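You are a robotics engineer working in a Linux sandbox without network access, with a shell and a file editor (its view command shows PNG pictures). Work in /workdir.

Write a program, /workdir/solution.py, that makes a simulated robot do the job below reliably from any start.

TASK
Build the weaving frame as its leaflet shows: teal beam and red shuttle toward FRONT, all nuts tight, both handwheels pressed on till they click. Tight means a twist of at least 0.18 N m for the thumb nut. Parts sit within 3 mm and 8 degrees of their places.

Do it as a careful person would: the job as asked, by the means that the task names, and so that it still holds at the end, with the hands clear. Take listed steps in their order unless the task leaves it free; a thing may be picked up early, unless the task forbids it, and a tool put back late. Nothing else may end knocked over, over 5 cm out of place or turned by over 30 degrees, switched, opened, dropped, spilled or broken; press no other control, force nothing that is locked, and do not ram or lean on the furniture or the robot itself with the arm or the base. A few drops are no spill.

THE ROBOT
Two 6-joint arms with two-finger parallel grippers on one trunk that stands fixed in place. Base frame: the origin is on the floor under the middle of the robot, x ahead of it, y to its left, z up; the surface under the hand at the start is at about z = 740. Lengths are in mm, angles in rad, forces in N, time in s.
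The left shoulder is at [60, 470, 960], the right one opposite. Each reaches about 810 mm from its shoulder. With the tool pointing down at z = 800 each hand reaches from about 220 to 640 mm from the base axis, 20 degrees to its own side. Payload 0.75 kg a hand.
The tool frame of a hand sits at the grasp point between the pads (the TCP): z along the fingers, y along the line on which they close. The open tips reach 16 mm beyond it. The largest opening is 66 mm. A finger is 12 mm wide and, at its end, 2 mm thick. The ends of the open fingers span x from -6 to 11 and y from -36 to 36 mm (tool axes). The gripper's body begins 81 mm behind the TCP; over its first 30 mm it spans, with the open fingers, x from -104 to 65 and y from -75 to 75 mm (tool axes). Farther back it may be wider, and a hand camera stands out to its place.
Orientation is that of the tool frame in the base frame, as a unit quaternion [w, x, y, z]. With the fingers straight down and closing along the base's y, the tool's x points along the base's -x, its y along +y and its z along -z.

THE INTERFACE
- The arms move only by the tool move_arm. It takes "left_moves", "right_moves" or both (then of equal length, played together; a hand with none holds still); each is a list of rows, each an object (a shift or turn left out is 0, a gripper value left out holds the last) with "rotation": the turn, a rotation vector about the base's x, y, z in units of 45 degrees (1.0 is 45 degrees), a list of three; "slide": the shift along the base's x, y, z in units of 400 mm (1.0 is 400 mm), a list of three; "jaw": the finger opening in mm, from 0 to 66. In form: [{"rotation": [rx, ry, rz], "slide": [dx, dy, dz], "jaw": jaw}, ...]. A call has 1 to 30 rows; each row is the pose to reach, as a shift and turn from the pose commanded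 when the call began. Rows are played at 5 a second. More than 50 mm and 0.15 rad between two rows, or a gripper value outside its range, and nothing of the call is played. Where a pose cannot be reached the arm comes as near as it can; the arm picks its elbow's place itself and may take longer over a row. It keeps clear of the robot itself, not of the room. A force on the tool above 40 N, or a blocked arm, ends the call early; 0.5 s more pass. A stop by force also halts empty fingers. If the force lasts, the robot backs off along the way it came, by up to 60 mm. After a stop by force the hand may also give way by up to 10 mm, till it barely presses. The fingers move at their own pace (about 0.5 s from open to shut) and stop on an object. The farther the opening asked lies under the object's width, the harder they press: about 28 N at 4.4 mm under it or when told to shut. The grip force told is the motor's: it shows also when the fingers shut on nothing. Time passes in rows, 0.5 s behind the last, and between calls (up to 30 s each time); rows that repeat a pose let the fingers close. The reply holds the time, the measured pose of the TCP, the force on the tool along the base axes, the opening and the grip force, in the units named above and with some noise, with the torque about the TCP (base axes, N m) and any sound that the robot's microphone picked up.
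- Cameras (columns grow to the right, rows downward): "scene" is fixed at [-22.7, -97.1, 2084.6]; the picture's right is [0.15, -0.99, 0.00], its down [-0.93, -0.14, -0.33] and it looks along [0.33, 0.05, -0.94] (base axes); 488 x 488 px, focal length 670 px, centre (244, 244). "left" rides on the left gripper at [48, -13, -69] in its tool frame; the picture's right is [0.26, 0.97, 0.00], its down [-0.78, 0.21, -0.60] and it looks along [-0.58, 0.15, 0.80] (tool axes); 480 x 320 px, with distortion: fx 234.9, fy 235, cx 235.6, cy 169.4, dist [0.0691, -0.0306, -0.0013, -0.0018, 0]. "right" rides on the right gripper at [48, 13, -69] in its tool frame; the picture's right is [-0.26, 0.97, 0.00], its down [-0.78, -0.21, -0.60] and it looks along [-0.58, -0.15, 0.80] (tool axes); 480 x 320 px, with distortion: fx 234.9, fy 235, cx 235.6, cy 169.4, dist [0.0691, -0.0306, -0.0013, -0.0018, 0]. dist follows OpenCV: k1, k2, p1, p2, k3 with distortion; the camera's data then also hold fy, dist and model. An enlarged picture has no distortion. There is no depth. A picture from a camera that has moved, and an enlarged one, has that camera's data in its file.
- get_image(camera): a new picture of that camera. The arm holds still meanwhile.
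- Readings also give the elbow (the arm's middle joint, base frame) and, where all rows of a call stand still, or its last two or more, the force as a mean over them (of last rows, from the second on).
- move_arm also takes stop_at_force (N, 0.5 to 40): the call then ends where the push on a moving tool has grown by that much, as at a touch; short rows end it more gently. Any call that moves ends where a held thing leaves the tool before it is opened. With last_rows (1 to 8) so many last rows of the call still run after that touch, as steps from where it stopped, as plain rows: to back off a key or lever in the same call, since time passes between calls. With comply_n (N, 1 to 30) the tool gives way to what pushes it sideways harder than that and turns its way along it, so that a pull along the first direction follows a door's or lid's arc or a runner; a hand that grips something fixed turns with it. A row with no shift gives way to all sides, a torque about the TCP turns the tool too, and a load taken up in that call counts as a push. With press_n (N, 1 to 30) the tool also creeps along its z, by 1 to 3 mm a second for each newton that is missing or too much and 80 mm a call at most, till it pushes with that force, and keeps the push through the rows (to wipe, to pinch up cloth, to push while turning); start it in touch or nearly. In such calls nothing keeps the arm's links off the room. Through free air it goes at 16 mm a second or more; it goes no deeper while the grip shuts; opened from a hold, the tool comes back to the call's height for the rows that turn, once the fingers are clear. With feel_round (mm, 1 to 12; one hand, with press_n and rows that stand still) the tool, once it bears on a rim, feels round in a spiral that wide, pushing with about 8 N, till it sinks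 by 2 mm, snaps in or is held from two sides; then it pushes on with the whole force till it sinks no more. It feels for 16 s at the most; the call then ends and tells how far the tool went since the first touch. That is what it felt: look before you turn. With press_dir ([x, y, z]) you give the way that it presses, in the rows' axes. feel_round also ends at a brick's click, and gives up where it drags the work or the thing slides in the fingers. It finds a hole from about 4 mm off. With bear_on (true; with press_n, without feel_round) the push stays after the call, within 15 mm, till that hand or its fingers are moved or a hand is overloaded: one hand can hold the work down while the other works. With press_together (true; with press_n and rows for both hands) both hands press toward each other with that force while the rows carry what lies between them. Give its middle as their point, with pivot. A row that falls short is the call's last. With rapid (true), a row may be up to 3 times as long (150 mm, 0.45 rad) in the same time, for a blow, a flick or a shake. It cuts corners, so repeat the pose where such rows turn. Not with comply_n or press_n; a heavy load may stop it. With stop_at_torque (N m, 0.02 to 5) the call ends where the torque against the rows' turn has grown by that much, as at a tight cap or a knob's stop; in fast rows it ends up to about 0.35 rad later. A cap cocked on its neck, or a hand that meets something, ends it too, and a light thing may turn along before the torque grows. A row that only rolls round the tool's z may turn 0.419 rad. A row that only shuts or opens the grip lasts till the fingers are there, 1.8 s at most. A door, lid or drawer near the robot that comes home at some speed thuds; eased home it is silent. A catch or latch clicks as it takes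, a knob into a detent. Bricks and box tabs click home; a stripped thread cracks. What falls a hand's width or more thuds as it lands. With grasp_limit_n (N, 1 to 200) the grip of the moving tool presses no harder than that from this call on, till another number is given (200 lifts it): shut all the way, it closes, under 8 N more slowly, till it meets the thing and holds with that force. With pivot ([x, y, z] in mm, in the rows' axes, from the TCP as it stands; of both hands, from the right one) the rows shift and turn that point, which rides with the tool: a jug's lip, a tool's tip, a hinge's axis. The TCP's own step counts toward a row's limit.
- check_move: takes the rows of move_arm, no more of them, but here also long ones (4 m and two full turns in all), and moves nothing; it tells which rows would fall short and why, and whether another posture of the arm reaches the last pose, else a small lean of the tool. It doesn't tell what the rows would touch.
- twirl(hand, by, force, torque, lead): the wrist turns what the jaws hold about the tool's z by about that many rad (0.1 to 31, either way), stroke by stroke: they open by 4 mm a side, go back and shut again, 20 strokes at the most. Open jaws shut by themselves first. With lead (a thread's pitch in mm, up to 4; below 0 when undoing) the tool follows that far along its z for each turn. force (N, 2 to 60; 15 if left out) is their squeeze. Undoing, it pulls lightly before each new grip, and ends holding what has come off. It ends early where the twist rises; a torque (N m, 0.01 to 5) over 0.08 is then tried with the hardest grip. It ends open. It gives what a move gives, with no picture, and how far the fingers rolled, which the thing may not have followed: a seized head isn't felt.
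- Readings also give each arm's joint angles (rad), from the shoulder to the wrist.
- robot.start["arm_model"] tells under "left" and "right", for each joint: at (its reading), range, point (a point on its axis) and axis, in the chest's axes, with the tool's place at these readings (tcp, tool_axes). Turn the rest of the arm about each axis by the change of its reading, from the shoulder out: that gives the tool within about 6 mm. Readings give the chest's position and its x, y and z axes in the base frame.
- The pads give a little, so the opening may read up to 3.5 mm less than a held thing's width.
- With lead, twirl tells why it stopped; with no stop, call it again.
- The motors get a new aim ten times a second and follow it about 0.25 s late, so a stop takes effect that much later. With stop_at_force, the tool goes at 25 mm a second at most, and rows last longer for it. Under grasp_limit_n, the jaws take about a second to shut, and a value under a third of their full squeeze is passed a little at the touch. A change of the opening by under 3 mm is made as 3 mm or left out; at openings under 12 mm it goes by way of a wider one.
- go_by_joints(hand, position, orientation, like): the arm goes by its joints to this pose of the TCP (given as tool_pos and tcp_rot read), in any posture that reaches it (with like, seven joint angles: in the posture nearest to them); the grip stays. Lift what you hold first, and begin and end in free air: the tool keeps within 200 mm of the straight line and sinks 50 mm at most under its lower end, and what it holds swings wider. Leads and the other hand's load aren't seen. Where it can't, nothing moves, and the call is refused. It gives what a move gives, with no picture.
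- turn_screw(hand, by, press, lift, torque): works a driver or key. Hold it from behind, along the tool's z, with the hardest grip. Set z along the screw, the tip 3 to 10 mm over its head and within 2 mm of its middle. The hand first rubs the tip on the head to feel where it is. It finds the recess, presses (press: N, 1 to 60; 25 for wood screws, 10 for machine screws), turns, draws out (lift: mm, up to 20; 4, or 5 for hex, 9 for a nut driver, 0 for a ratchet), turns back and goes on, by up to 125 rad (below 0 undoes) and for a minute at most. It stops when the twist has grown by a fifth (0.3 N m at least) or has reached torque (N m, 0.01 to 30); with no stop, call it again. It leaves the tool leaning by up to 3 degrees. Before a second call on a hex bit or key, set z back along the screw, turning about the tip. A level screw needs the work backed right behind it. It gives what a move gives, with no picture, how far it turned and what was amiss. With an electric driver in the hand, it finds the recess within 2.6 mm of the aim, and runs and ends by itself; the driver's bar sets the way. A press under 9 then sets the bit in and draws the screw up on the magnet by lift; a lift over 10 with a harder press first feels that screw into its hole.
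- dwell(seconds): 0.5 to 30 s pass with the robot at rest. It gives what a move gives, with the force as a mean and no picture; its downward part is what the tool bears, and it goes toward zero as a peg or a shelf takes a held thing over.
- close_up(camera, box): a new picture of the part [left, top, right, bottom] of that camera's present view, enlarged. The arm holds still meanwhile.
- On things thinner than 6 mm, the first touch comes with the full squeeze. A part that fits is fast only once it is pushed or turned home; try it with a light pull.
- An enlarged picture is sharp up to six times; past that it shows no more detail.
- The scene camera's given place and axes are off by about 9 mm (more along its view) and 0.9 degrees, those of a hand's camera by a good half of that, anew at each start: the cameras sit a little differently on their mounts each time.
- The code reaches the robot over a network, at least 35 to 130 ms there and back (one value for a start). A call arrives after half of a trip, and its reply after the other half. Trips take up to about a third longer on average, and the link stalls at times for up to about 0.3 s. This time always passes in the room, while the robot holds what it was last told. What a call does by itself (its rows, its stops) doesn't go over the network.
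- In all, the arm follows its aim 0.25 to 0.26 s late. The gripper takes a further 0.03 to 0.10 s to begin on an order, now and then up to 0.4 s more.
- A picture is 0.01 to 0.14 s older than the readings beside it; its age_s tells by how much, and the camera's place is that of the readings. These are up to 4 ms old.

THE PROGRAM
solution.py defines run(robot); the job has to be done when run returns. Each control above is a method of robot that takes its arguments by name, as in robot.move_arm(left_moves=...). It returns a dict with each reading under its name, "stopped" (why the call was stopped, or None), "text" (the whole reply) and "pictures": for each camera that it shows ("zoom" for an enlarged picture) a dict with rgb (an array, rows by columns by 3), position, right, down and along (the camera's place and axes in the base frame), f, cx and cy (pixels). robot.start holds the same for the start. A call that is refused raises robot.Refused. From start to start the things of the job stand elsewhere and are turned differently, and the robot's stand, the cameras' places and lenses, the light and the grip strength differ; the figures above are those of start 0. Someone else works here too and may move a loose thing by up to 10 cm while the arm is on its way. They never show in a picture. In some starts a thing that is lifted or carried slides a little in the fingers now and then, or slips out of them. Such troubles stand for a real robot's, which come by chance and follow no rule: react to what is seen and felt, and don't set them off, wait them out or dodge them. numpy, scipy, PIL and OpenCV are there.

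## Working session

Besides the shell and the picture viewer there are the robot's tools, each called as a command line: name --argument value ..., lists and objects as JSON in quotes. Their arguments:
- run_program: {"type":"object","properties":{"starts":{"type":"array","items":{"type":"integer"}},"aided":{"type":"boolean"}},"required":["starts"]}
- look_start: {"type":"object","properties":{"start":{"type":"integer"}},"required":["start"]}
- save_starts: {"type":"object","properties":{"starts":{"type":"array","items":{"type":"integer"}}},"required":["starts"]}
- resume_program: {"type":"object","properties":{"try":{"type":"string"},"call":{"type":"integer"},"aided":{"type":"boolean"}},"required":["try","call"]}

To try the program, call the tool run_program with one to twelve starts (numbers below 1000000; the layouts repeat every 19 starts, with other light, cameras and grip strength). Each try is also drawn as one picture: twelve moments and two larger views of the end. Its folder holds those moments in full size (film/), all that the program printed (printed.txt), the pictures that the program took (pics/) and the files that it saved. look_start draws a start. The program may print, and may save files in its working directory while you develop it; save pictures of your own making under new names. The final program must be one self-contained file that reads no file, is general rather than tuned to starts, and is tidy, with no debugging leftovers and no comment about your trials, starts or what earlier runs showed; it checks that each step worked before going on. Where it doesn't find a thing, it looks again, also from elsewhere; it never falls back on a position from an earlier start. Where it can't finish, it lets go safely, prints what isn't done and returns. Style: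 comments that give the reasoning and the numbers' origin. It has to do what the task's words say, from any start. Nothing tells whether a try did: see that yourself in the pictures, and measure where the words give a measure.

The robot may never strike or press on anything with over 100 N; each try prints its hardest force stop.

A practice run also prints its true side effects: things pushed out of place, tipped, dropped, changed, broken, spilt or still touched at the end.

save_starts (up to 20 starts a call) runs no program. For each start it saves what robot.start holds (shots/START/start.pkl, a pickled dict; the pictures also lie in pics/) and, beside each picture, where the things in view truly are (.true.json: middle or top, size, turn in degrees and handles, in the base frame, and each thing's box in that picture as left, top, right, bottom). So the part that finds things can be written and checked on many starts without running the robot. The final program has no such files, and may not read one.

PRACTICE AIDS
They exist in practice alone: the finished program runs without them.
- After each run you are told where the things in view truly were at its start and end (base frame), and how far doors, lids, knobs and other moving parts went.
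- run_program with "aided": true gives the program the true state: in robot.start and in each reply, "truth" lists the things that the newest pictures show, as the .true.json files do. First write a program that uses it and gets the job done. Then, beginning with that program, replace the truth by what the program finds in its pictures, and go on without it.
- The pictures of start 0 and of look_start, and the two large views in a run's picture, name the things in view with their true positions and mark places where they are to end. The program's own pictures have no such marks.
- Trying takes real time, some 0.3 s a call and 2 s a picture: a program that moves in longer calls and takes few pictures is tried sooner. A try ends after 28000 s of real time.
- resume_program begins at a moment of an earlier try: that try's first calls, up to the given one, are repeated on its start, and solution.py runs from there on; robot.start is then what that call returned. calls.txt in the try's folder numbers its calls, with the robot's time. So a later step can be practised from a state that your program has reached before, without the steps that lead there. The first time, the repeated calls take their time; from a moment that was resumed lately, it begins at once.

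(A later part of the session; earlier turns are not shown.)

run_program --starts '[76,77,78,79,80,81,82,83,84,85,86,87]'

```text
start 76: the program ran to its end; ended at 2148 s after 1338 calls; force stops 0; side effects: none; picture: runs/060_start76/film.png
truly, at the start (base frame, mm): frame base middle [515.0, -30.0, 790.0], turned -90.0 degrees; frame side middle [520.0, 125.0, 771.0], turned -91.0 degrees; frame side middle [520.0, 187.0, 771.0], turned -89.0 degrees; teal cloth beam middle [507.0, -282.0, 771.0], turned 0.0 degrees; cream warp beam middle [573.0, -282.0, 771.0], turned 0.0 degrees; bearing cap middle [462.0, 250.0, 760.0], turned 6.0 degrees; bearing cap middle [563.0, 340.0, 754.0], turned 9.0 degrees; bearing cap middle [549.0, 87.0, 756.0], turned -85.0 degrees; bearing cap middle [611.0, 277.0, 760.0], turned 0.0 degrees; heddle middle [628.0, -275.0, 796.0], turned -90.0 degrees; shed stick middle [452.0, -275.0, 773.0], turned -90.0 degrees; red stick shuttle middle [405.0, -275.0, 773.0], turned -90.0 degrees; handwheel middle [346.0, -180.0, 772.0], turned -161.0 degrees; handwheel middle [346.0, -250.0, 772.0], turned -161.0 degrees; thumb nut middle [355.0, 240.0, 757.0], turned -90.0 degrees; thumb nut middle [355.0, 178.0, 757.0], turned -90.0 degrees
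truly, at the end (base frame, mm): frame base middle [386.0, -13.0, 790.0], turned 177.0 degrees; frame side middle [456.0, -17.0, 787.0], turned 177.0 degrees; frame side middle [316.0, -9.0, 787.0], turned 177.0 degrees; teal cloth beam middle [384.0, 53.0, 796.0], turned -93.0 degrees; cream warp beam middle [376.0, -78.0, 796.0], turned -93.0 degrees; bearing cap middle [462.0, 63.0, 813.0], turned 0.0 degrees; bearing cap middle [450.0, -96.0, 813.0], turned 177.0 degrees; bearing cap middle [312.0, -89.0, 813.0], turned 175.0 degrees; bearing cap middle [321.0, 71.0, 813.0], turned -2.0 degrees; heddle middle [384.0, -12.0, 821.0], turned 177.0 degrees; shed stick middle [383.0, -43.0, 806.0], turned -3.0 degrees; red stick shuttle middle [388.0, 17.0, 806.0], turned -3.0 degrees; handwheel middle [300.0, 58.0, 796.0], turned -93.0 degrees; handwheel middle [293.0, -73.0, 796.0], turned -93.0 degrees; thumb nut middle [462.0, 77.0, 830.0], turned 107.0 degrees; thumb nut middle [322.0, 86.0, 830.0], turned 52.0 degrees
Trouble: the shuttle does not sit in its place.
Trouble: the shuttle does not sit in its place.
The weaving frame is built.

start 77: the program ran to its end; ended at 2486 s after 1606 calls; force stops 0; side effects: none; picture: runs/060_start77/film.png
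truly, at the start (base frame, mm): frame base middle [534.0, -102.0, 790.0], turned 5.0 degrees; frame side middle [520.0, 75.0, 771.0], turned -91.0 degrees; frame side middle [520.0, 137.0, 771.0], turned -89.0 degrees; teal cloth beam middle [507.0, -332.0, 771.0], turned 0.0 degrees; cream warp beam middle [573.0, -332.0, 771.0], turned 0.0 degrees; bearing cap middle [380.0, 290.0, 754.0], turned 29.0 degrees; bearing cap middle [510.0, 196.0, 760.0], turned -24.0 degrees; bearing cap middle [585.0, 289.0, 751.0], turned 166.0 degrees; bearing cap middle [648.0, 196.0, 755.0], turned 75.0 degrees; heddle middle [628.0, -325.0, 796.0], turned -90.0 degrees; shed stick middle [452.0, -325.0, 773.0], turned -90.0 degrees; red stick shuttle middle [405.0, -325.0, 773.0], turned -90.0 degrees; handwheel middle [346.0, -230.0, 772.0], turned -161.0 degrees; handwheel middle [346.0, -300.0, 772.0], turned -161.0 degrees; thumb nut middle [355.0, 190.0, 757.0], turned -90.0 degrees; thumb nut middle [355.0, 128.0, 757.0], turned -90.0 degrees
truly, at the end (base frame, mm): frame base middle [393.0, -87.0, 790.0], turned -22.0 degrees; frame side middle [328.0, -60.0, 787.0], turned 158.0 degrees; frame side middle [457.0, -114.0, 787.0], turned 158.0 degrees; teal cloth beam middle [375.0, -151.0, 796.0], turned 66.0 degrees; cream warp beam middle [423.0, -29.0, 796.0], turned 67.0 degrees; bearing cap middle [299.0, -135.0, 813.0], turned 157.0 degrees; bearing cap middle [487.0, -40.0, 813.0], turned -24.0 degrees; bearing cap middle [359.0, 13.0, 813.0], turned -21.0 degrees; bearing cap middle [427.0, -188.0, 813.0], turned 158.0 degrees; heddle middle [394.0, -88.0, 816.0], turned -23.0 degrees; shed stick middle [404.0, -60.0, 806.0], turned 157.0 degrees; red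 stick shuttle middle [381.0, -115.0, 806.0], turned -23.0 degrees; handwheel middle [501.0, -61.0, 796.0], turned 68.0 degrees; handwheel middle [452.0, -183.0, 796.0], turned 67.0 degrees; thumb nut middle [494.0, -26.0, 830.0], turned 115.0 degrees; thumb nut middle [364.0, 27.0, 830.0], turned 95.0 degrees
Trouble: no free way for the left arm.
Trouble: the nut does not show in the hand.
Trouble: the heddle does not sit in its place.
Trouble: the shuttle does not show in the hand.
Trouble: the shed stick does not sit in its place.
Trouble: the shuttle does not sit in its place.
Trouble: the shed stick lies otherwise than planned for.
Trouble: the shed stick lies otherwise than planned for.
Trouble: the shed stick does not sit in its place.
Trouble: the shuttle does not sit in its place.
Trouble: the shed stick does not sit in its place.
Trouble: the fingers did not get round the base.
Trouble: the fingers did not get round the base.
Trouble: the fingers did not get round the base.
Trouble: the fingers did not get round the base.
Not done: shuttle.

start 78: the program ran to its end; ended at 1666 s after 1090 calls; force stops 0; side effects: none; picture: runs/060_start78/film.png
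truly, at the start (base frame, mm): frame base middle [465.0, -30.0, 790.0], turned -90.0 degrees; frame side middle [470.0, 125.0, 771.0], turned -91.0 degrees; frame side middle [470.0, 187.0, 771.0], turned -89.0 degrees; teal cloth beam middle [457.0, -282.0, 771.0], turned 0.0 degrees; cream warp beam middle [523.0, -282.0, 771.0], turned 0.0 degrees; bearing cap middle [361.0, 225.0, 756.0], turned -96.0 degrees; bearing cap middle [460.0, 250.0, 760.0], turned -23.0 degrees; bearing cap middle [321.0, 301.0, 756.0], turned 165.0 degrees; bearing cap middle [566.0, 316.0, 759.0], turned 114.0 degrees; heddle middle [578.0, -275.0, 796.0], turned -90.0 degrees; shed stick middle [402.0, -275.0, 773.0], turned -90.0 degrees; red stick shuttle middle [355.0, -275.0, 773.0], turned -90.0 degrees; handwheel middle [296.0, -180.0, 772.0], turned -161.0 degrees; handwheel middle [296.0, -250.0, 772.0], turned -161.0 degrees; thumb nut middle [305.0, 240.0, 757.0], turned -90.0 degrees; thumb nut middle [305.0, 178.0, 757.0], turned -90.0 degrees
truly, at the end (base frame, mm): frame base middle [379.0, -44.0, 790.0], turned -99.0 degrees; frame side middle [389.0, 24.0, 787.0], turned -99.0 degrees; frame side middle [367.0, -113.0, 787.0], turned 81.0 degrees; teal cloth beam middle [312.0, -40.0, 796.0], turned -8.0 degrees; cream warp beam middle [442.0, -61.0, 796.0], turned -8.0 degrees; bearing cap middle [310.0, 37.0, 813.0], turned 80.0 degrees; bearing cap middle [468.0, 11.0, 813.0], turned -98.0 degrees; bearing cap middle [288.0, -100.0, 813.0], turned 81.0 degrees; bearing cap middle [446.0, -126.0, 813.0], turned -100.0 degrees; heddle middle [379.0, -44.0, 816.0], turned -99.0 degrees; shed stick middle [408.0, -49.0, 806.0], turned -99.0 degrees; red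 stick shuttle middle [349.0, -40.0, 806.0], turned 81.0 degrees; handwheel middle [429.0, -144.0, 796.0], turned 171.0 degrees; handwheel middle [299.0, -123.0, 796.0], turned -9.0 degrees; thumb nut middle [484.0, 9.0, 830.0], turned 105.0 degrees; thumb nut middle [296.0, 40.0, 830.0], turned 42.0 degrees
The weaving frame is built.

start 79: the program ran to its end; ended at 2018 s after 1245 calls; force stops 0; side effects: none; picture: runs/060_start79/film.png
truly, at the start (base frame, mm): frame base middle [515.0, -30.0, 790.0], turned -90.0 degrees; frame side middle [520.0, 125.0, 771.0], turned -91.0 degrees; frame side middle [520.0, 187.0, 771.0], turned -89.0 degrees; teal cloth beam middle [507.0, -282.0, 771.0], turned 0.0 degrees; cream warp beam middle [573.0, -282.0, 771.0], turned 0.0 degrees; bearing cap middle [378.0, 342.0, 751.0], turned -151.0 degrees; bearing cap middle [544.0, 243.0, 760.0], turned 17.0 degrees; bearing cap middle [391.0, 282.0, 756.0], turned -104.0 degrees; bearing cap middle [651.0, 244.0, 752.0], turned 120.0 degrees; heddle middle [628.0, -275.0, 796.0], turned -90.0 degrees; shed stick middle [452.0, -275.0, 773.0], turned -90.0 degrees; red stick shuttle middle [405.0, -275.0, 773.0], turned -90.0 degrees; handwheel middle [346.0, -180.0, 772.0], turned -161.0 degrees; handwheel middle [346.0, -250.0, 772.0], turned -161.0 degrees; thumb nut middle [355.0, 240.0, 757.0], turned -90.0 degrees; thumb nut middle [354.0, 193.0, 757.0], turned -90.0 degrees
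truly, at the end (base frame, mm): frame base middle [437.0, 37.0, 790.0], turned 34.0 degrees; frame side middle [379.0, -3.0, 787.0], turned 34.0 degrees; frame side middle [495.0, 76.0, 787.0], turned -145.0 degrees; teal cloth beam middle [479.0, -16.0, 796.0], turned 125.0 degrees; cream warp beam middle [406.0, 95.0, 796.0], turned 125.0 degrees; bearing cap middle [425.0, -69.0, 813.0], turned -146.0 degrees; bearing cap middle [450.0, 141.0, 813.0], turned 34.0 degrees; bearing cap middle [335.0, 63.0, 813.0], turned 36.0 degrees; bearing cap middle [539.0, 9.0, 813.0], turned -143.0 degrees; heddle middle [437.0, 37.0, 816.0], turned -146.0 degrees; shed stick middle [420.0, 60.0, 806.0], turned 34.0 degrees; red stick shuttle middle [454.0, 11.0, 806.0], turned 34.0 degrees; handwheel middle [548.0, 31.0, 796.0], turned 124.0 degrees; handwheel middle [475.0, 142.0, 796.0], turned 125.0 degrees; thumb nut middle [433.0, -81.0, 830.0], turned -158.0 degrees; thumb nut middle [326.0, 76.0, 830.0], turned -37.0 degrees
Trouble: a nut is not on its stud.
Trouble: a nut is not on its stud.
The weaving frame is built.

start 80: the program ran to its end; ended at 1790 s after 1191 calls; force stops 0; side effects: none; picture: runs/060_start80/film.png
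truly, at the start (base frame, mm): frame base middle [415.0, -80.0, 790.0], turned -90.0 degrees; frame side middle [500.0, 177.0, 771.0], turned -87.0 degrees; frame side middle [420.0, 137.0, 771.0], turned -89.0 degrees; teal cloth beam middle [407.0, -332.0, 771.0], turned 0.0 degrees; cream warp beam middle [473.0, -332.0, 771.0], turned 0.0 degrees; bearing cap middle [260.0, 315.0, 750.0], turned 141.0 degrees; bearing cap middle [351.0, 215.0, 756.0], turned -88.0 degrees; bearing cap middle [376.0, 276.0, 754.0], turned 174.0 degrees; bearing cap middle [542.0, 263.0, 757.0], turned 25.0 degrees; heddle middle [528.0, -325.0, 796.0], turned -90.0 degrees; shed stick middle [352.0, -325.0, 773.0], turned -90.0 degrees; red stick shuttle middle [305.0, -325.0, 773.0], turned -90.0 degrees; handwheel middle [246.0, -230.0, 772.0], turned -161.0 degrees; handwheel middle [246.0, -300.0, 772.0], turned -161.0 degrees; thumb nut middle [274.0, 201.0, 757.0], turned 126.0 degrees; thumb nut middle [255.0, 128.0, 757.0], turned -90.0 degrees
truly, at the end (base frame, mm): frame base middle [305.0, -16.0, 790.0], turned -91.0 degrees; frame side middle [303.0, -85.0, 787.0], turned -91.0 degrees; frame side middle [306.0, 55.0, 787.0], turned 89.0 degrees; teal cloth beam middle [238.0, -19.0, 796.0], turned 0.0 degrees; cream warp beam middle [371.0, -23.0, 796.0], turned -1.0 degrees; bearing cap middle [383.0, -87.0, 813.0], turned -91.0 degrees; bearing cap middle [223.0, -83.0, 813.0], turned 91.0 degrees; bearing cap middle [386.0, 53.0, 813.0], turned -92.0 degrees; bearing cap middle [226.0, 57.0, 813.0], turned 90.0 degrees; heddle middle [304.0, -14.0, 816.0], turned 89.0 degrees; shed stick middle [335.0, -15.0, 806.0], turned -91.0 degrees; red stick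 shuttle middle [275.0, -14.0, 806.0], turned -91.0 degrees; handwheel middle [369.0, -106.0, 796.0], turned 179.0 degrees; handwheel middle [237.0, -102.0, 796.0], turned 179.0 degrees; thumb nut middle [401.0, 52.0, 830.0], turned -157.0 degrees; thumb nut middle [211.0, 56.0, 830.0], turned -99.0 degrees
Trouble: something unknown lies on the mat.
Trouble: the nut does not go in.
The weaving frame is built.

start 81: the program ran to its end; ended at 2024 s after 1329 calls; force stops 0; side effects: none; picture: runs/060_start81/film.png
truly, at the start (base frame, mm): frame base middle [515.0, 20.0, 790.0], turned -90.0 degrees; frame side middle [520.0, 175.0, 771.0], turned -91.0 degrees; frame side middle [520.0, 237.0, 771.0], turned -89.0 degrees; teal cloth beam middle [507.0, -232.0, 771.0], turned 0.0 degrees; cream warp beam middle [573.0, -232.0, 771.0], turned 0.0 degrees; bearing cap middle [379.0, 399.0, 752.0], turned -1.0 degrees; bearing cap middle [480.0, 372.0, 759.0], turned 132.0 degrees; bearing cap middle [604.0, 391.0, 750.0], turned -94.0 degrees; bearing cap middle [676.0, 301.0, 750.0], turned 11.0 degrees; heddle middle [628.0, -225.0, 796.0], turned -90.0 degrees; shed stick middle [452.0, -225.0, 773.0], turned -90.0 degrees; red stick shuttle middle [405.0, -225.0, 773.0], turned -90.0 degrees; handwheel middle [346.0, -130.0, 772.0], turned -161.0 degrees; handwheel middle [346.0, -200.0, 772.0], turned -161.0 degrees; thumb nut middle [355.0, 290.0, 757.0], turned -90.0 degrees; thumb nut middle [355.0, 240.0, 757.0], turned -135.0 degrees
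truly, at the end (base frame, mm): frame base middle [376.0, 33.0, 790.0], turned -174.0 degrees; frame side middle [445.0, 40.0, 787.0], turned -174.0 degrees; frame side middle [306.0, 25.0, 787.0], turned -175.0 degrees; teal cloth beam middle [364.0, 98.0, 796.0], turned -66.0 degrees; cream warp beam middle [377.0, -34.0, 796.0], turned -84.0 degrees; bearing cap middle [453.0, -40.0, 813.0], turned -174.0 degrees; bearing cap middle [437.0, 120.0, 813.0], turned 6.0 degrees; bearing cap middle [299.0, 105.0, 813.0], turned 6.0 degrees; bearing cap middle [315.0, -54.0, 813.0], turned -177.0 degrees; heddle middle [375.0, 33.0, 821.0], turned -174.0 degrees; shed stick middle [380.0, 3.0, 806.0], turned 6.0 degrees; red stick shuttle middle [372.0, 63.0, 806.0], turned 6.0 degrees; handwheel middle [294.0, -42.0, 796.0], turned 88.0 degrees; handwheel middle [281.0, 89.0, 796.0], turned -84.0 degrees; thumb nut middle [436.0, 134.0, 830.0], turned 63.0 degrees; thumb nut middle [297.0, 121.0, 830.0], turned 75.0 degrees
Trouble: as it lies in the hand, the cap cannot be set down as planned.
Trouble: the right arm was held up on its way.
Trouble: a nut is not on its stud.
Trouble: the shuttle does not sit in its place.
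The weaving frame is built.

start 82: the program ran to its end; ended at 176 s after 71 calls; force stops 0; side effects: none; picture: runs/060_start82/film.png
truly, at the start (base frame, mm): frame base middle [515.0, -80.0, 790.0], turned -90.0 degrees; frame side middle [505.0, 43.0, 771.0], turned -84.0 degrees; frame side middle [520.0, 137.0, 771.0], turned -89.0 degrees; teal cloth beam middle [507.0, -332.0, 771.0], turned 0.0 degrees; cream warp beam middle [573.0, -332.0, 771.0], turned 0.0 degrees; bearing cap middle [358.0, 299.0, 747.0], turned 88.0 degrees; bearing cap middle [504.0, 223.0, 756.0], turned -86.0 degrees; bearing cap middle [490.0, 306.0, 750.0], turned 115.0 degrees; bearing cap middle [611.0, 227.0, 760.0], turned 0.0 degrees; heddle middle [628.0, -325.0, 796.0], turned -90.0 degrees; shed stick middle [452.0, -325.0, 773.0], turned -90.0 degrees; red stick shuttle middle [405.0, -325.0, 773.0], turned -90.0 degrees; handwheel middle [346.0, -230.0, 772.0], turned -161.0 degrees; handwheel middle [346.0, -300.0, 772.0], turned -161.0 degrees; thumb nut middle [364.0, 197.0, 757.0], turned -123.0 degrees; thumb nut middle [355.0, 128.0, 757.0], turned -90.0 degrees
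truly, at the end (base frame, mm): frame base middle [515.0, -80.0, 790.0], turned -90.0 degrees; frame side middle [505.0, 43.0, 771.0], turned -84.0 degrees; frame side middle [520.0, 137.0, 771.0], turned -89.0 degrees; teal cloth beam middle [507.0, -332.0, 771.0], turned 0.0 degrees; cream warp beam middle [573.0, -332.0, 771.0], turned 0.0 degrees; bearing cap middle [358.0, 299.0, 747.0], turned 88.0 degrees; bearing cap middle [504.0, 223.0, 756.0], turned -86.0 degrees; bearing cap middle [490.0, 306.0, 750.0], turned 115.0 degrees; bearing cap middle [611.0, 227.0, 760.0], turned 0.0 degrees; heddle middle [628.0, -325.0, 796.0], turned -90.0 degrees; shed stick middle [452.0, -325.0, 773.0], turned -90.0 degrees; red stick shuttle middle [405.0, -325.0, 773.0], turned -90.0 degrees; handwheel middle [346.0, -230.0, 772.0], turned -161.0 degrees; handwheel middle [346.0, -300.0, 772.0], turned -161.0 degrees; thumb nut middle [364.0, 197.0, 757.0], turned -123.0 degrees; thumb nut middle [355.0, 128.0, 757.0], turned -90.0 degrees
Trouble: no free way for the left arm.
Trouble: no free way for the left arm.
Trouble: no free way for the left arm.
Trouble: no free way for the left arm.
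Trouble: no free way for the left arm.
Trouble: no free way for the left arm.
Trouble: no free way for the left arm.
Trouble: no free way for the left arm.
Trouble: no free way for the left arm.
Trouble: no free way for the left arm.
Trouble: no free way for the left arm.
Trouble: no free way for the left arm.
Trouble: no free way for the left arm.
Trouble: no free way for the left arm.
Trouble: no free way for the left arm.
Not done: side, side, teal beam, cream beam, cap, cap, cap, cap, nut, nut, nut, nut, wheel, wheel, heddle, shuttle, shed stick.

start 83: the program ran to its end; ended at 2225 s after 1264 calls; force stops 0; side effects: none; picture: runs/060_start83/film.png
truly, at the start (base frame, mm): frame base middle [453.0, 2.0, 790.0], turned 92.0 degrees; frame side middle [470.0, 175.0, 771.0], turned -91.0 degrees; frame side middle [453.0, 220.0, 771.0], turned 93.0 degrees; teal cloth beam middle [457.0, -232.0, 771.0], turned 0.0 degrees; cream warp beam middle [523.0, -232.0, 771.0], turned 0.0 degrees; bearing cap middle [304.0, 348.0, 756.0], turned 74.0 degrees; bearing cap middle [518.0, 275.0, 756.0], turned 96.0 degrees; bearing cap middle [586.0, 300.0, 760.0], turned 32.0 degrees; heddle middle [578.0, -225.0, 796.0], turned -90.0 degrees; shed stick middle [402.0, -225.0, 773.0], turned -90.0 degrees; red stick shuttle middle [355.0, -225.0, 773.0], turned -90.0 degrees; handwheel middle [296.0, -130.0, 772.0], turned -161.0 degrees; handwheel middle [296.0, -200.0, 772.0], turned -161.0 degrees; thumb nut middle [305.0, 290.0, 757.0], turned -90.0 degrees; thumb nut middle [301.0, 243.0, 757.0], turned 120.0 degrees; thumb nut middle [305.0, 166.0, 757.0], turned -90.0 degrees
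truly, at the end (base frame, mm): frame base middle [346.0, 31.0, 790.0], turned -168.0 degrees; frame side middle [277.0, 17.0, 787.0], turned -168.0 degrees; frame side middle [414.0, 46.0, 787.0], turned -168.0 degrees; teal cloth beam middle [326.0, 95.0, 796.0], turned 102.0 degrees; cream warp beam middle [353.0, -34.0, 796.0], turned 102.0 degrees; bearing cap middle [399.0, 125.0, 813.0], turned 15.0 degrees; bearing cap middle [261.0, 96.0, 813.0], turned 14.0 degrees; bearing cap middle [430.0, -32.0, 813.0], turned -168.0 degrees; bearing cap middle [294.0, -61.0, 813.0], turned -169.0 degrees; heddle middle [346.0, 32.0, 816.0], turned -168.0 degrees; shed stick middle [349.0, 2.0, 811.0], turned 12.0 degrees; red stick shuttle middle [339.0, 61.0, 806.0], turned 12.0 degrees; handwheel middle [272.0, -51.0, 796.0], turned -75.0 degrees; handwheel middle [244.0, 78.0, 796.0], turned 102.0 degrees; thumb nut middle [394.0, 139.0, 830.0], turned 180.0 degrees; thumb nut middle [434.0, -47.0, 830.0], turned 62.0 degrees
Trouble: the heddle does not sit in its place.
Trouble: the shed stick does not sit in its place.
Trouble: the shed stick lies otherwise than planned for.
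Trouble: the shed stick is not where it was.
Trouble: no way to bring the shed stick to its place.
Trouble: no way to bring the shed stick to its place.
Trouble: no way to bring the shed stick to its place.
Trouble: no way to bring the shed stick to its place.
Trouble: no way to bring the shed stick to its place.
Trouble: no way to bring the shed stick to its place.
Trouble: no way to bring the shed stick to its place.
Trouble: no way to bring the shed stick to its place.
Trouble: no way to bring the shed stick to its place.
Trouble: no way to bring the shed stick to its place.
Trouble: no way to bring the shed stick to its place.
Not done: shed stick.

start 84: the program ran to its end; ended at 1895 s after 1220 calls; force stops 0; side effects: none; picture: runs/060_start84/film.png
truly, at the start (base frame, mm): frame base middle [415.0, 20.0, 790.0], turned -90.0 degrees; frame side middle [420.0, 175.0, 771.0], turned -91.0 degrees; frame side middle [420.0, 237.0, 771.0], turned -89.0 degrees; teal cloth beam middle [407.0, -232.0, 771.0], turned 0.0 degrees; cream warp beam middle [473.0, -232.0, 771.0], turned 0.0 degrees; bearing cap middle [320.0, 298.0, 760.0], turned -103.0 degrees; bearing cap middle [505.0, 404.0, 750.0], turned 76.0 degrees; bearing cap middle [397.0, 361.0, 760.0], turned 168.0 degrees; bearing cap middle [523.0, 290.0, 759.0], turned -51.0 degrees; heddle middle [528.0, -225.0, 796.0], turned -90.0 degrees; shed stick middle [352.0, -225.0, 773.0], turned -90.0 degrees; red stick shuttle middle [305.0, -225.0, 773.0], turned -90.0 degrees; handwheel middle [246.0, -130.0, 772.0], turned -161.0 degrees; handwheel middle [246.0, -200.0, 772.0], turned -161.0 degrees; thumb nut middle [255.0, 290.0, 757.0], turned -90.0 degrees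; thumb nut middle [255.0, 228.0, 757.0], turned -90.0 degrees
truly, at the end (base frame, mm): frame base middle [322.0, 43.0, 790.0], turned -107.0 degrees; frame side middle [343.0, 110.0, 787.0], turned -107.0 degrees; frame side middle [300.0, -23.0, 787.0], turned 73.0 degrees; teal cloth beam middle [256.0, 57.0, 796.0], turned -16.0 degrees; cream warp beam middle [383.0, 18.0, 796.0], turned -16.0 degrees; bearing cap middle [224.0, 1.0, 813.0], turned 73.0 degrees; bearing cap middle [377.0, -47.0, 813.0], turned -107.0 degrees; bearing cap middle [419.0, 86.0, 813.0], turned -107.0 degrees; bearing cap middle [266.0, 133.0, 813.0], turned 72.0 degrees; heddle middle [321.0, 41.0, 821.0], turned -108.0 degrees; shed stick middle [350.0, 34.0, 806.0], turned 72.0 degrees; red stick shuttle middle [293.0, 53.0, 806.0], turned 73.0 degrees; handwheel middle [357.0, -61.0, 796.0], turned -17.0 degrees; handwheel middle [231.0, -23.0, 796.0], turned 162.0 degrees; thumb nut middle [210.0, 5.0, 830.0], turned -89.0 degrees; thumb nut middle [433.0, 82.0, 830.0], turned 7.0 degrees
Trouble: the shuttle does not sit in its place.
Trouble: the shuttle does not sit in its place.
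Trouble: the shuttle does not show in the hand.
The weaving frame is built.

start 85: the program ran to its end; ended at 2038 s after 1276 calls; force stops 0; side effects: none; picture: runs/060_start85/film.png
truly, at the start (base frame, mm): frame base middle [500.0, 31.0, 790.0], turned 180.0 degrees; frame side middle [470.0, 185.0, 771.0], turned -92.0 degrees; frame side middle [471.0, 247.0, 771.0], turned -90.0 degrees; teal cloth beam middle [452.0, -221.0, 771.0], turned 0.0 degrees; cream warp beam middle [518.0, -222.0, 771.0], turned 0.0 degrees; bearing cap middle [379.0, 313.0, 760.0], turned -175.0 degrees; bearing cap middle [438.0, 409.0, 747.0], turned -89.0 degrees; bearing cap middle [458.0, 337.0, 760.0], turned -4.0 degrees; bearing cap middle [590.0, 328.0, 759.0], turned 114.0 degrees; heddle middle [573.0, -217.0, 796.0], turned -91.0 degrees; shed stick middle [397.0, -214.0, 773.0], turned -91.0 degrees; red stick shuttle middle [350.0, -214.0, 773.0], turned -91.0 degrees; handwheel middle [292.0, -118.0, 772.0], turned -162.0 degrees; handwheel middle [291.0, -188.0, 772.0], turned -162.0 degrees; thumb nut middle [325.0, 290.0, 757.0], turned 90.0 degrees; thumb nut middle [306.0, 240.0, 757.0], turned -91.0 degrees
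truly, at the end (base frame, mm): frame base middle [375.0, 72.0, 790.0], turned -151.0 degrees; frame side middle [314.0, 39.0, 787.0], turned -151.0 degrees; frame side middle [436.0, 106.0, 787.0], turned -151.0 degrees; teal cloth beam middle [337.0, 127.0, 796.0], turned 119.0 degrees; cream warp beam middle [402.0, 12.0, 796.0], turned 119.0 degrees; bearing cap middle [398.0, 176.0, 813.0], turned 29.0 degrees; bearing cap middle [474.0, 36.0, 813.0], turned -151.0 degrees; bearing cap middle [276.0, 109.0, 813.0], turned 29.0 degrees; bearing cap middle [353.0, -31.0, 813.0], turned -153.0 degrees; heddle middle [373.0, 72.0, 821.0], turned -151.0 degrees; shed stick middle [390.0, 46.0, 806.0], turned 29.0 degrees; red stick shuttle middle [360.0, 98.0, 806.0], turned 29.0 degrees; handwheel middle [328.0, -28.0, 796.0], turned -61.0 degrees; handwheel middle [264.0, 87.0, 796.0], turned 119.0 degrees; thumb nut middle [360.0, -44.0, 830.0], turned -128.0 degrees; thumb nut middle [391.0, 189.0, 830.0], turned 108.0 degrees
Trouble: the nut is not where it was set down.
Trouble: a nut is not on its stud.
Trouble: the shed stick does not sit in its place.
The weaving frame is built.

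start 86: the program ran to its end; ended at 2016 s after 1212 calls; force stops 1, the hardest at 40 N; side effects: none; picture: runs/060_start86/film.png
truly, at the start (base frame, mm): frame base middle [465.0, -80.0, 790.0], turned -90.0 degrees; frame side middle [454.0, 68.0, 771.0], turned 97.0 degrees; frame side middle [470.0, 137.0, 771.0], turned -89.0 degrees; teal cloth beam middle [457.0, -332.0, 771.0], turned 0.0 degrees; cream warp beam middle [523.0, -332.0, 771.0], turned 0.0 degrees; bearing cap middle [487.0, 315.0, 749.0], turned -94.0 degrees; bearing cap middle [340.0, 273.0, 756.0], turned -81.0 degrees; bearing cap middle [528.0, 212.0, 759.0], turned 138.0 degrees; bearing cap middle [601.0, 196.0, 755.0], turned 106.0 degrees; heddle middle [578.0, -325.0, 796.0], turned -90.0 degrees; shed stick middle [402.0, -325.0, 773.0], turned -90.0 degrees; red stick shuttle middle [355.0, -325.0, 773.0], turned -90.0 degrees; handwheel middle [296.0, -230.0, 772.0], turned -161.0 degrees; handwheel middle [296.0, -300.0, 772.0], turned -161.0 degrees; thumb nut middle [309.0, 171.0, 757.0], turned -61.0 degrees; thumb nut middle [305.0, 128.0, 757.0], turned -90.0 degrees
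truly, at the end (base frame, mm): frame base middle [370.0, -60.0, 790.0], turned -157.0 degrees; frame side middle [435.0, -33.0, 787.0], turned 23.0 degrees; frame side middle [306.0, -87.0, 787.0], turned -157.0 degrees; teal cloth beam middle [339.0, -2.0, 796.0], turned -66.0 degrees; cream warp beam middle [391.0, -123.0, 796.0], turned -66.0 degrees; bearing cap middle [466.0, -107.0, 813.0], turned -157.0 degrees; bearing cap middle [403.0, 40.0, 813.0], turned 23.0 degrees; bearing cap middle [275.0, -14.0, 813.0], turned 25.0 degrees; bearing cap middle [337.0, -161.0, 813.0], turned -158.0 degrees; heddle middle [370.0, -61.0, 816.0], turned -157.0 degrees; shed stick middle [383.0, -87.0, 806.0], turned 23.0 degrees; red stick shuttle middle [359.0, -33.0, 806.0], turned 23.0 degrees; handwheel middle [314.0, -155.0, 796.0], turned -67.0 degrees; handwheel middle [262.0, -34.0, 796.0], turned -67.0 degrees; thumb nut middle [471.0, -120.0, 830.0], turned -165.0 degrees; thumb nut middle [397.0, 55.0, 830.0], turned 75.0 degrees
The weaving frame is built.

start 87: the program ran to its end; ended at 2786 s after 1837 calls; force stops 0; side effects: none; picture: runs/060_start87/film.png
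truly, at the start (base frame, mm): frame base middle [515.0, -30.0, 790.0], turned -90.0 degrees; frame side middle [520.0, 125.0, 771.0], turned -91.0 degrees; frame side middle [520.0, 187.0, 771.0], turned -89.0 degrees; teal cloth beam middle [507.0, -282.0, 771.0], turned 0.0 degrees; cream warp beam middle [573.0, -282.0, 771.0], turned 0.0 degrees; bearing cap middle [352.0, 298.0, 756.0], turned -8.0 degrees; bearing cap middle [574.0, 360.0, 747.0], turned 66.0 degrees; bearing cap middle [437.0, 269.0, 760.0], turned -178.0 degrees; bearing cap middle [637.0, 263.0, 759.0], turned -175.0 degrees; heddle middle [628.0, -275.0, 796.0], turned -90.0 degrees; shed stick middle [452.0, -275.0, 773.0], turned -90.0 degrees; red stick shuttle middle [405.0, -275.0, 773.0], turned -90.0 degrees; handwheel middle [346.0, -180.0, 772.0], turned -161.0 degrees; handwheel middle [346.0, -250.0, 772.0], turned -161.0 degrees; thumb nut middle [355.0, 240.0, 757.0], turned -90.0 degrees; thumb nut middle [355.0, 178.0, 757.0], turned -90.0 degrees
truly, at the end (base frame, mm): frame base middle [373.0, -35.0, 790.0], turned -3.0 degrees; frame side middle [303.0, -31.0, 787.0], turned -3.0 degrees; frame side middle [442.0, -38.0, 787.0], turned 177.0 degrees; teal cloth beam middle [375.0, -100.0, 796.0], turned 83.0 degrees; cream warp beam middle [381.0, 31.0, 796.0], turned 83.0 degrees; bearing cap middle [446.0, 42.0, 813.0], turned -5.0 degrees; bearing cap middle [299.0, -111.0, 813.0], turned 179.0 degrees; bearing cap middle [307.0, 49.0, 813.0], turned -3.0 degrees; bearing cap middle [438.0, -118.0, 813.0], turned 179.0 degrees; heddle middle [356.0, -33.0, 821.0], turned 177.0 degrees; shed stick middle [374.0, -4.0, 806.0], turned 177.0 degrees; red stick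 shuttle middle [371.0, -64.0, 806.0], turned 177.0 degrees; handwheel middle [459.0, -104.0, 796.0], turned 87.0 degrees; handwheel middle [465.0, 27.0, 796.0], turned 87.0 degrees; thumb nut middle [448.0, 57.0, 830.0], turned 142.0 degrees; thumb nut middle [308.0, 64.0, 830.0], turned 111.0 degrees
Trouble: no free way for the left arm.
Trouble: the wheel does not click on its stub.
Trouble: the wheel does not click on its stub.
Trouble: the wheel does not click on its stub.
Trouble: the shed stick does not sit in its place.
Trouble: the shed stick does not sit in its place.
Trouble: the shed stick lies otherwise than planned for.
Trouble: the shed stick does not sit in its place.
Trouble: the shed stick does not show in the hand.
Trouble: the shed stick does not sit in its place.
Trouble: the shed stick does not sit in its place.
The weaving frame is built.
```

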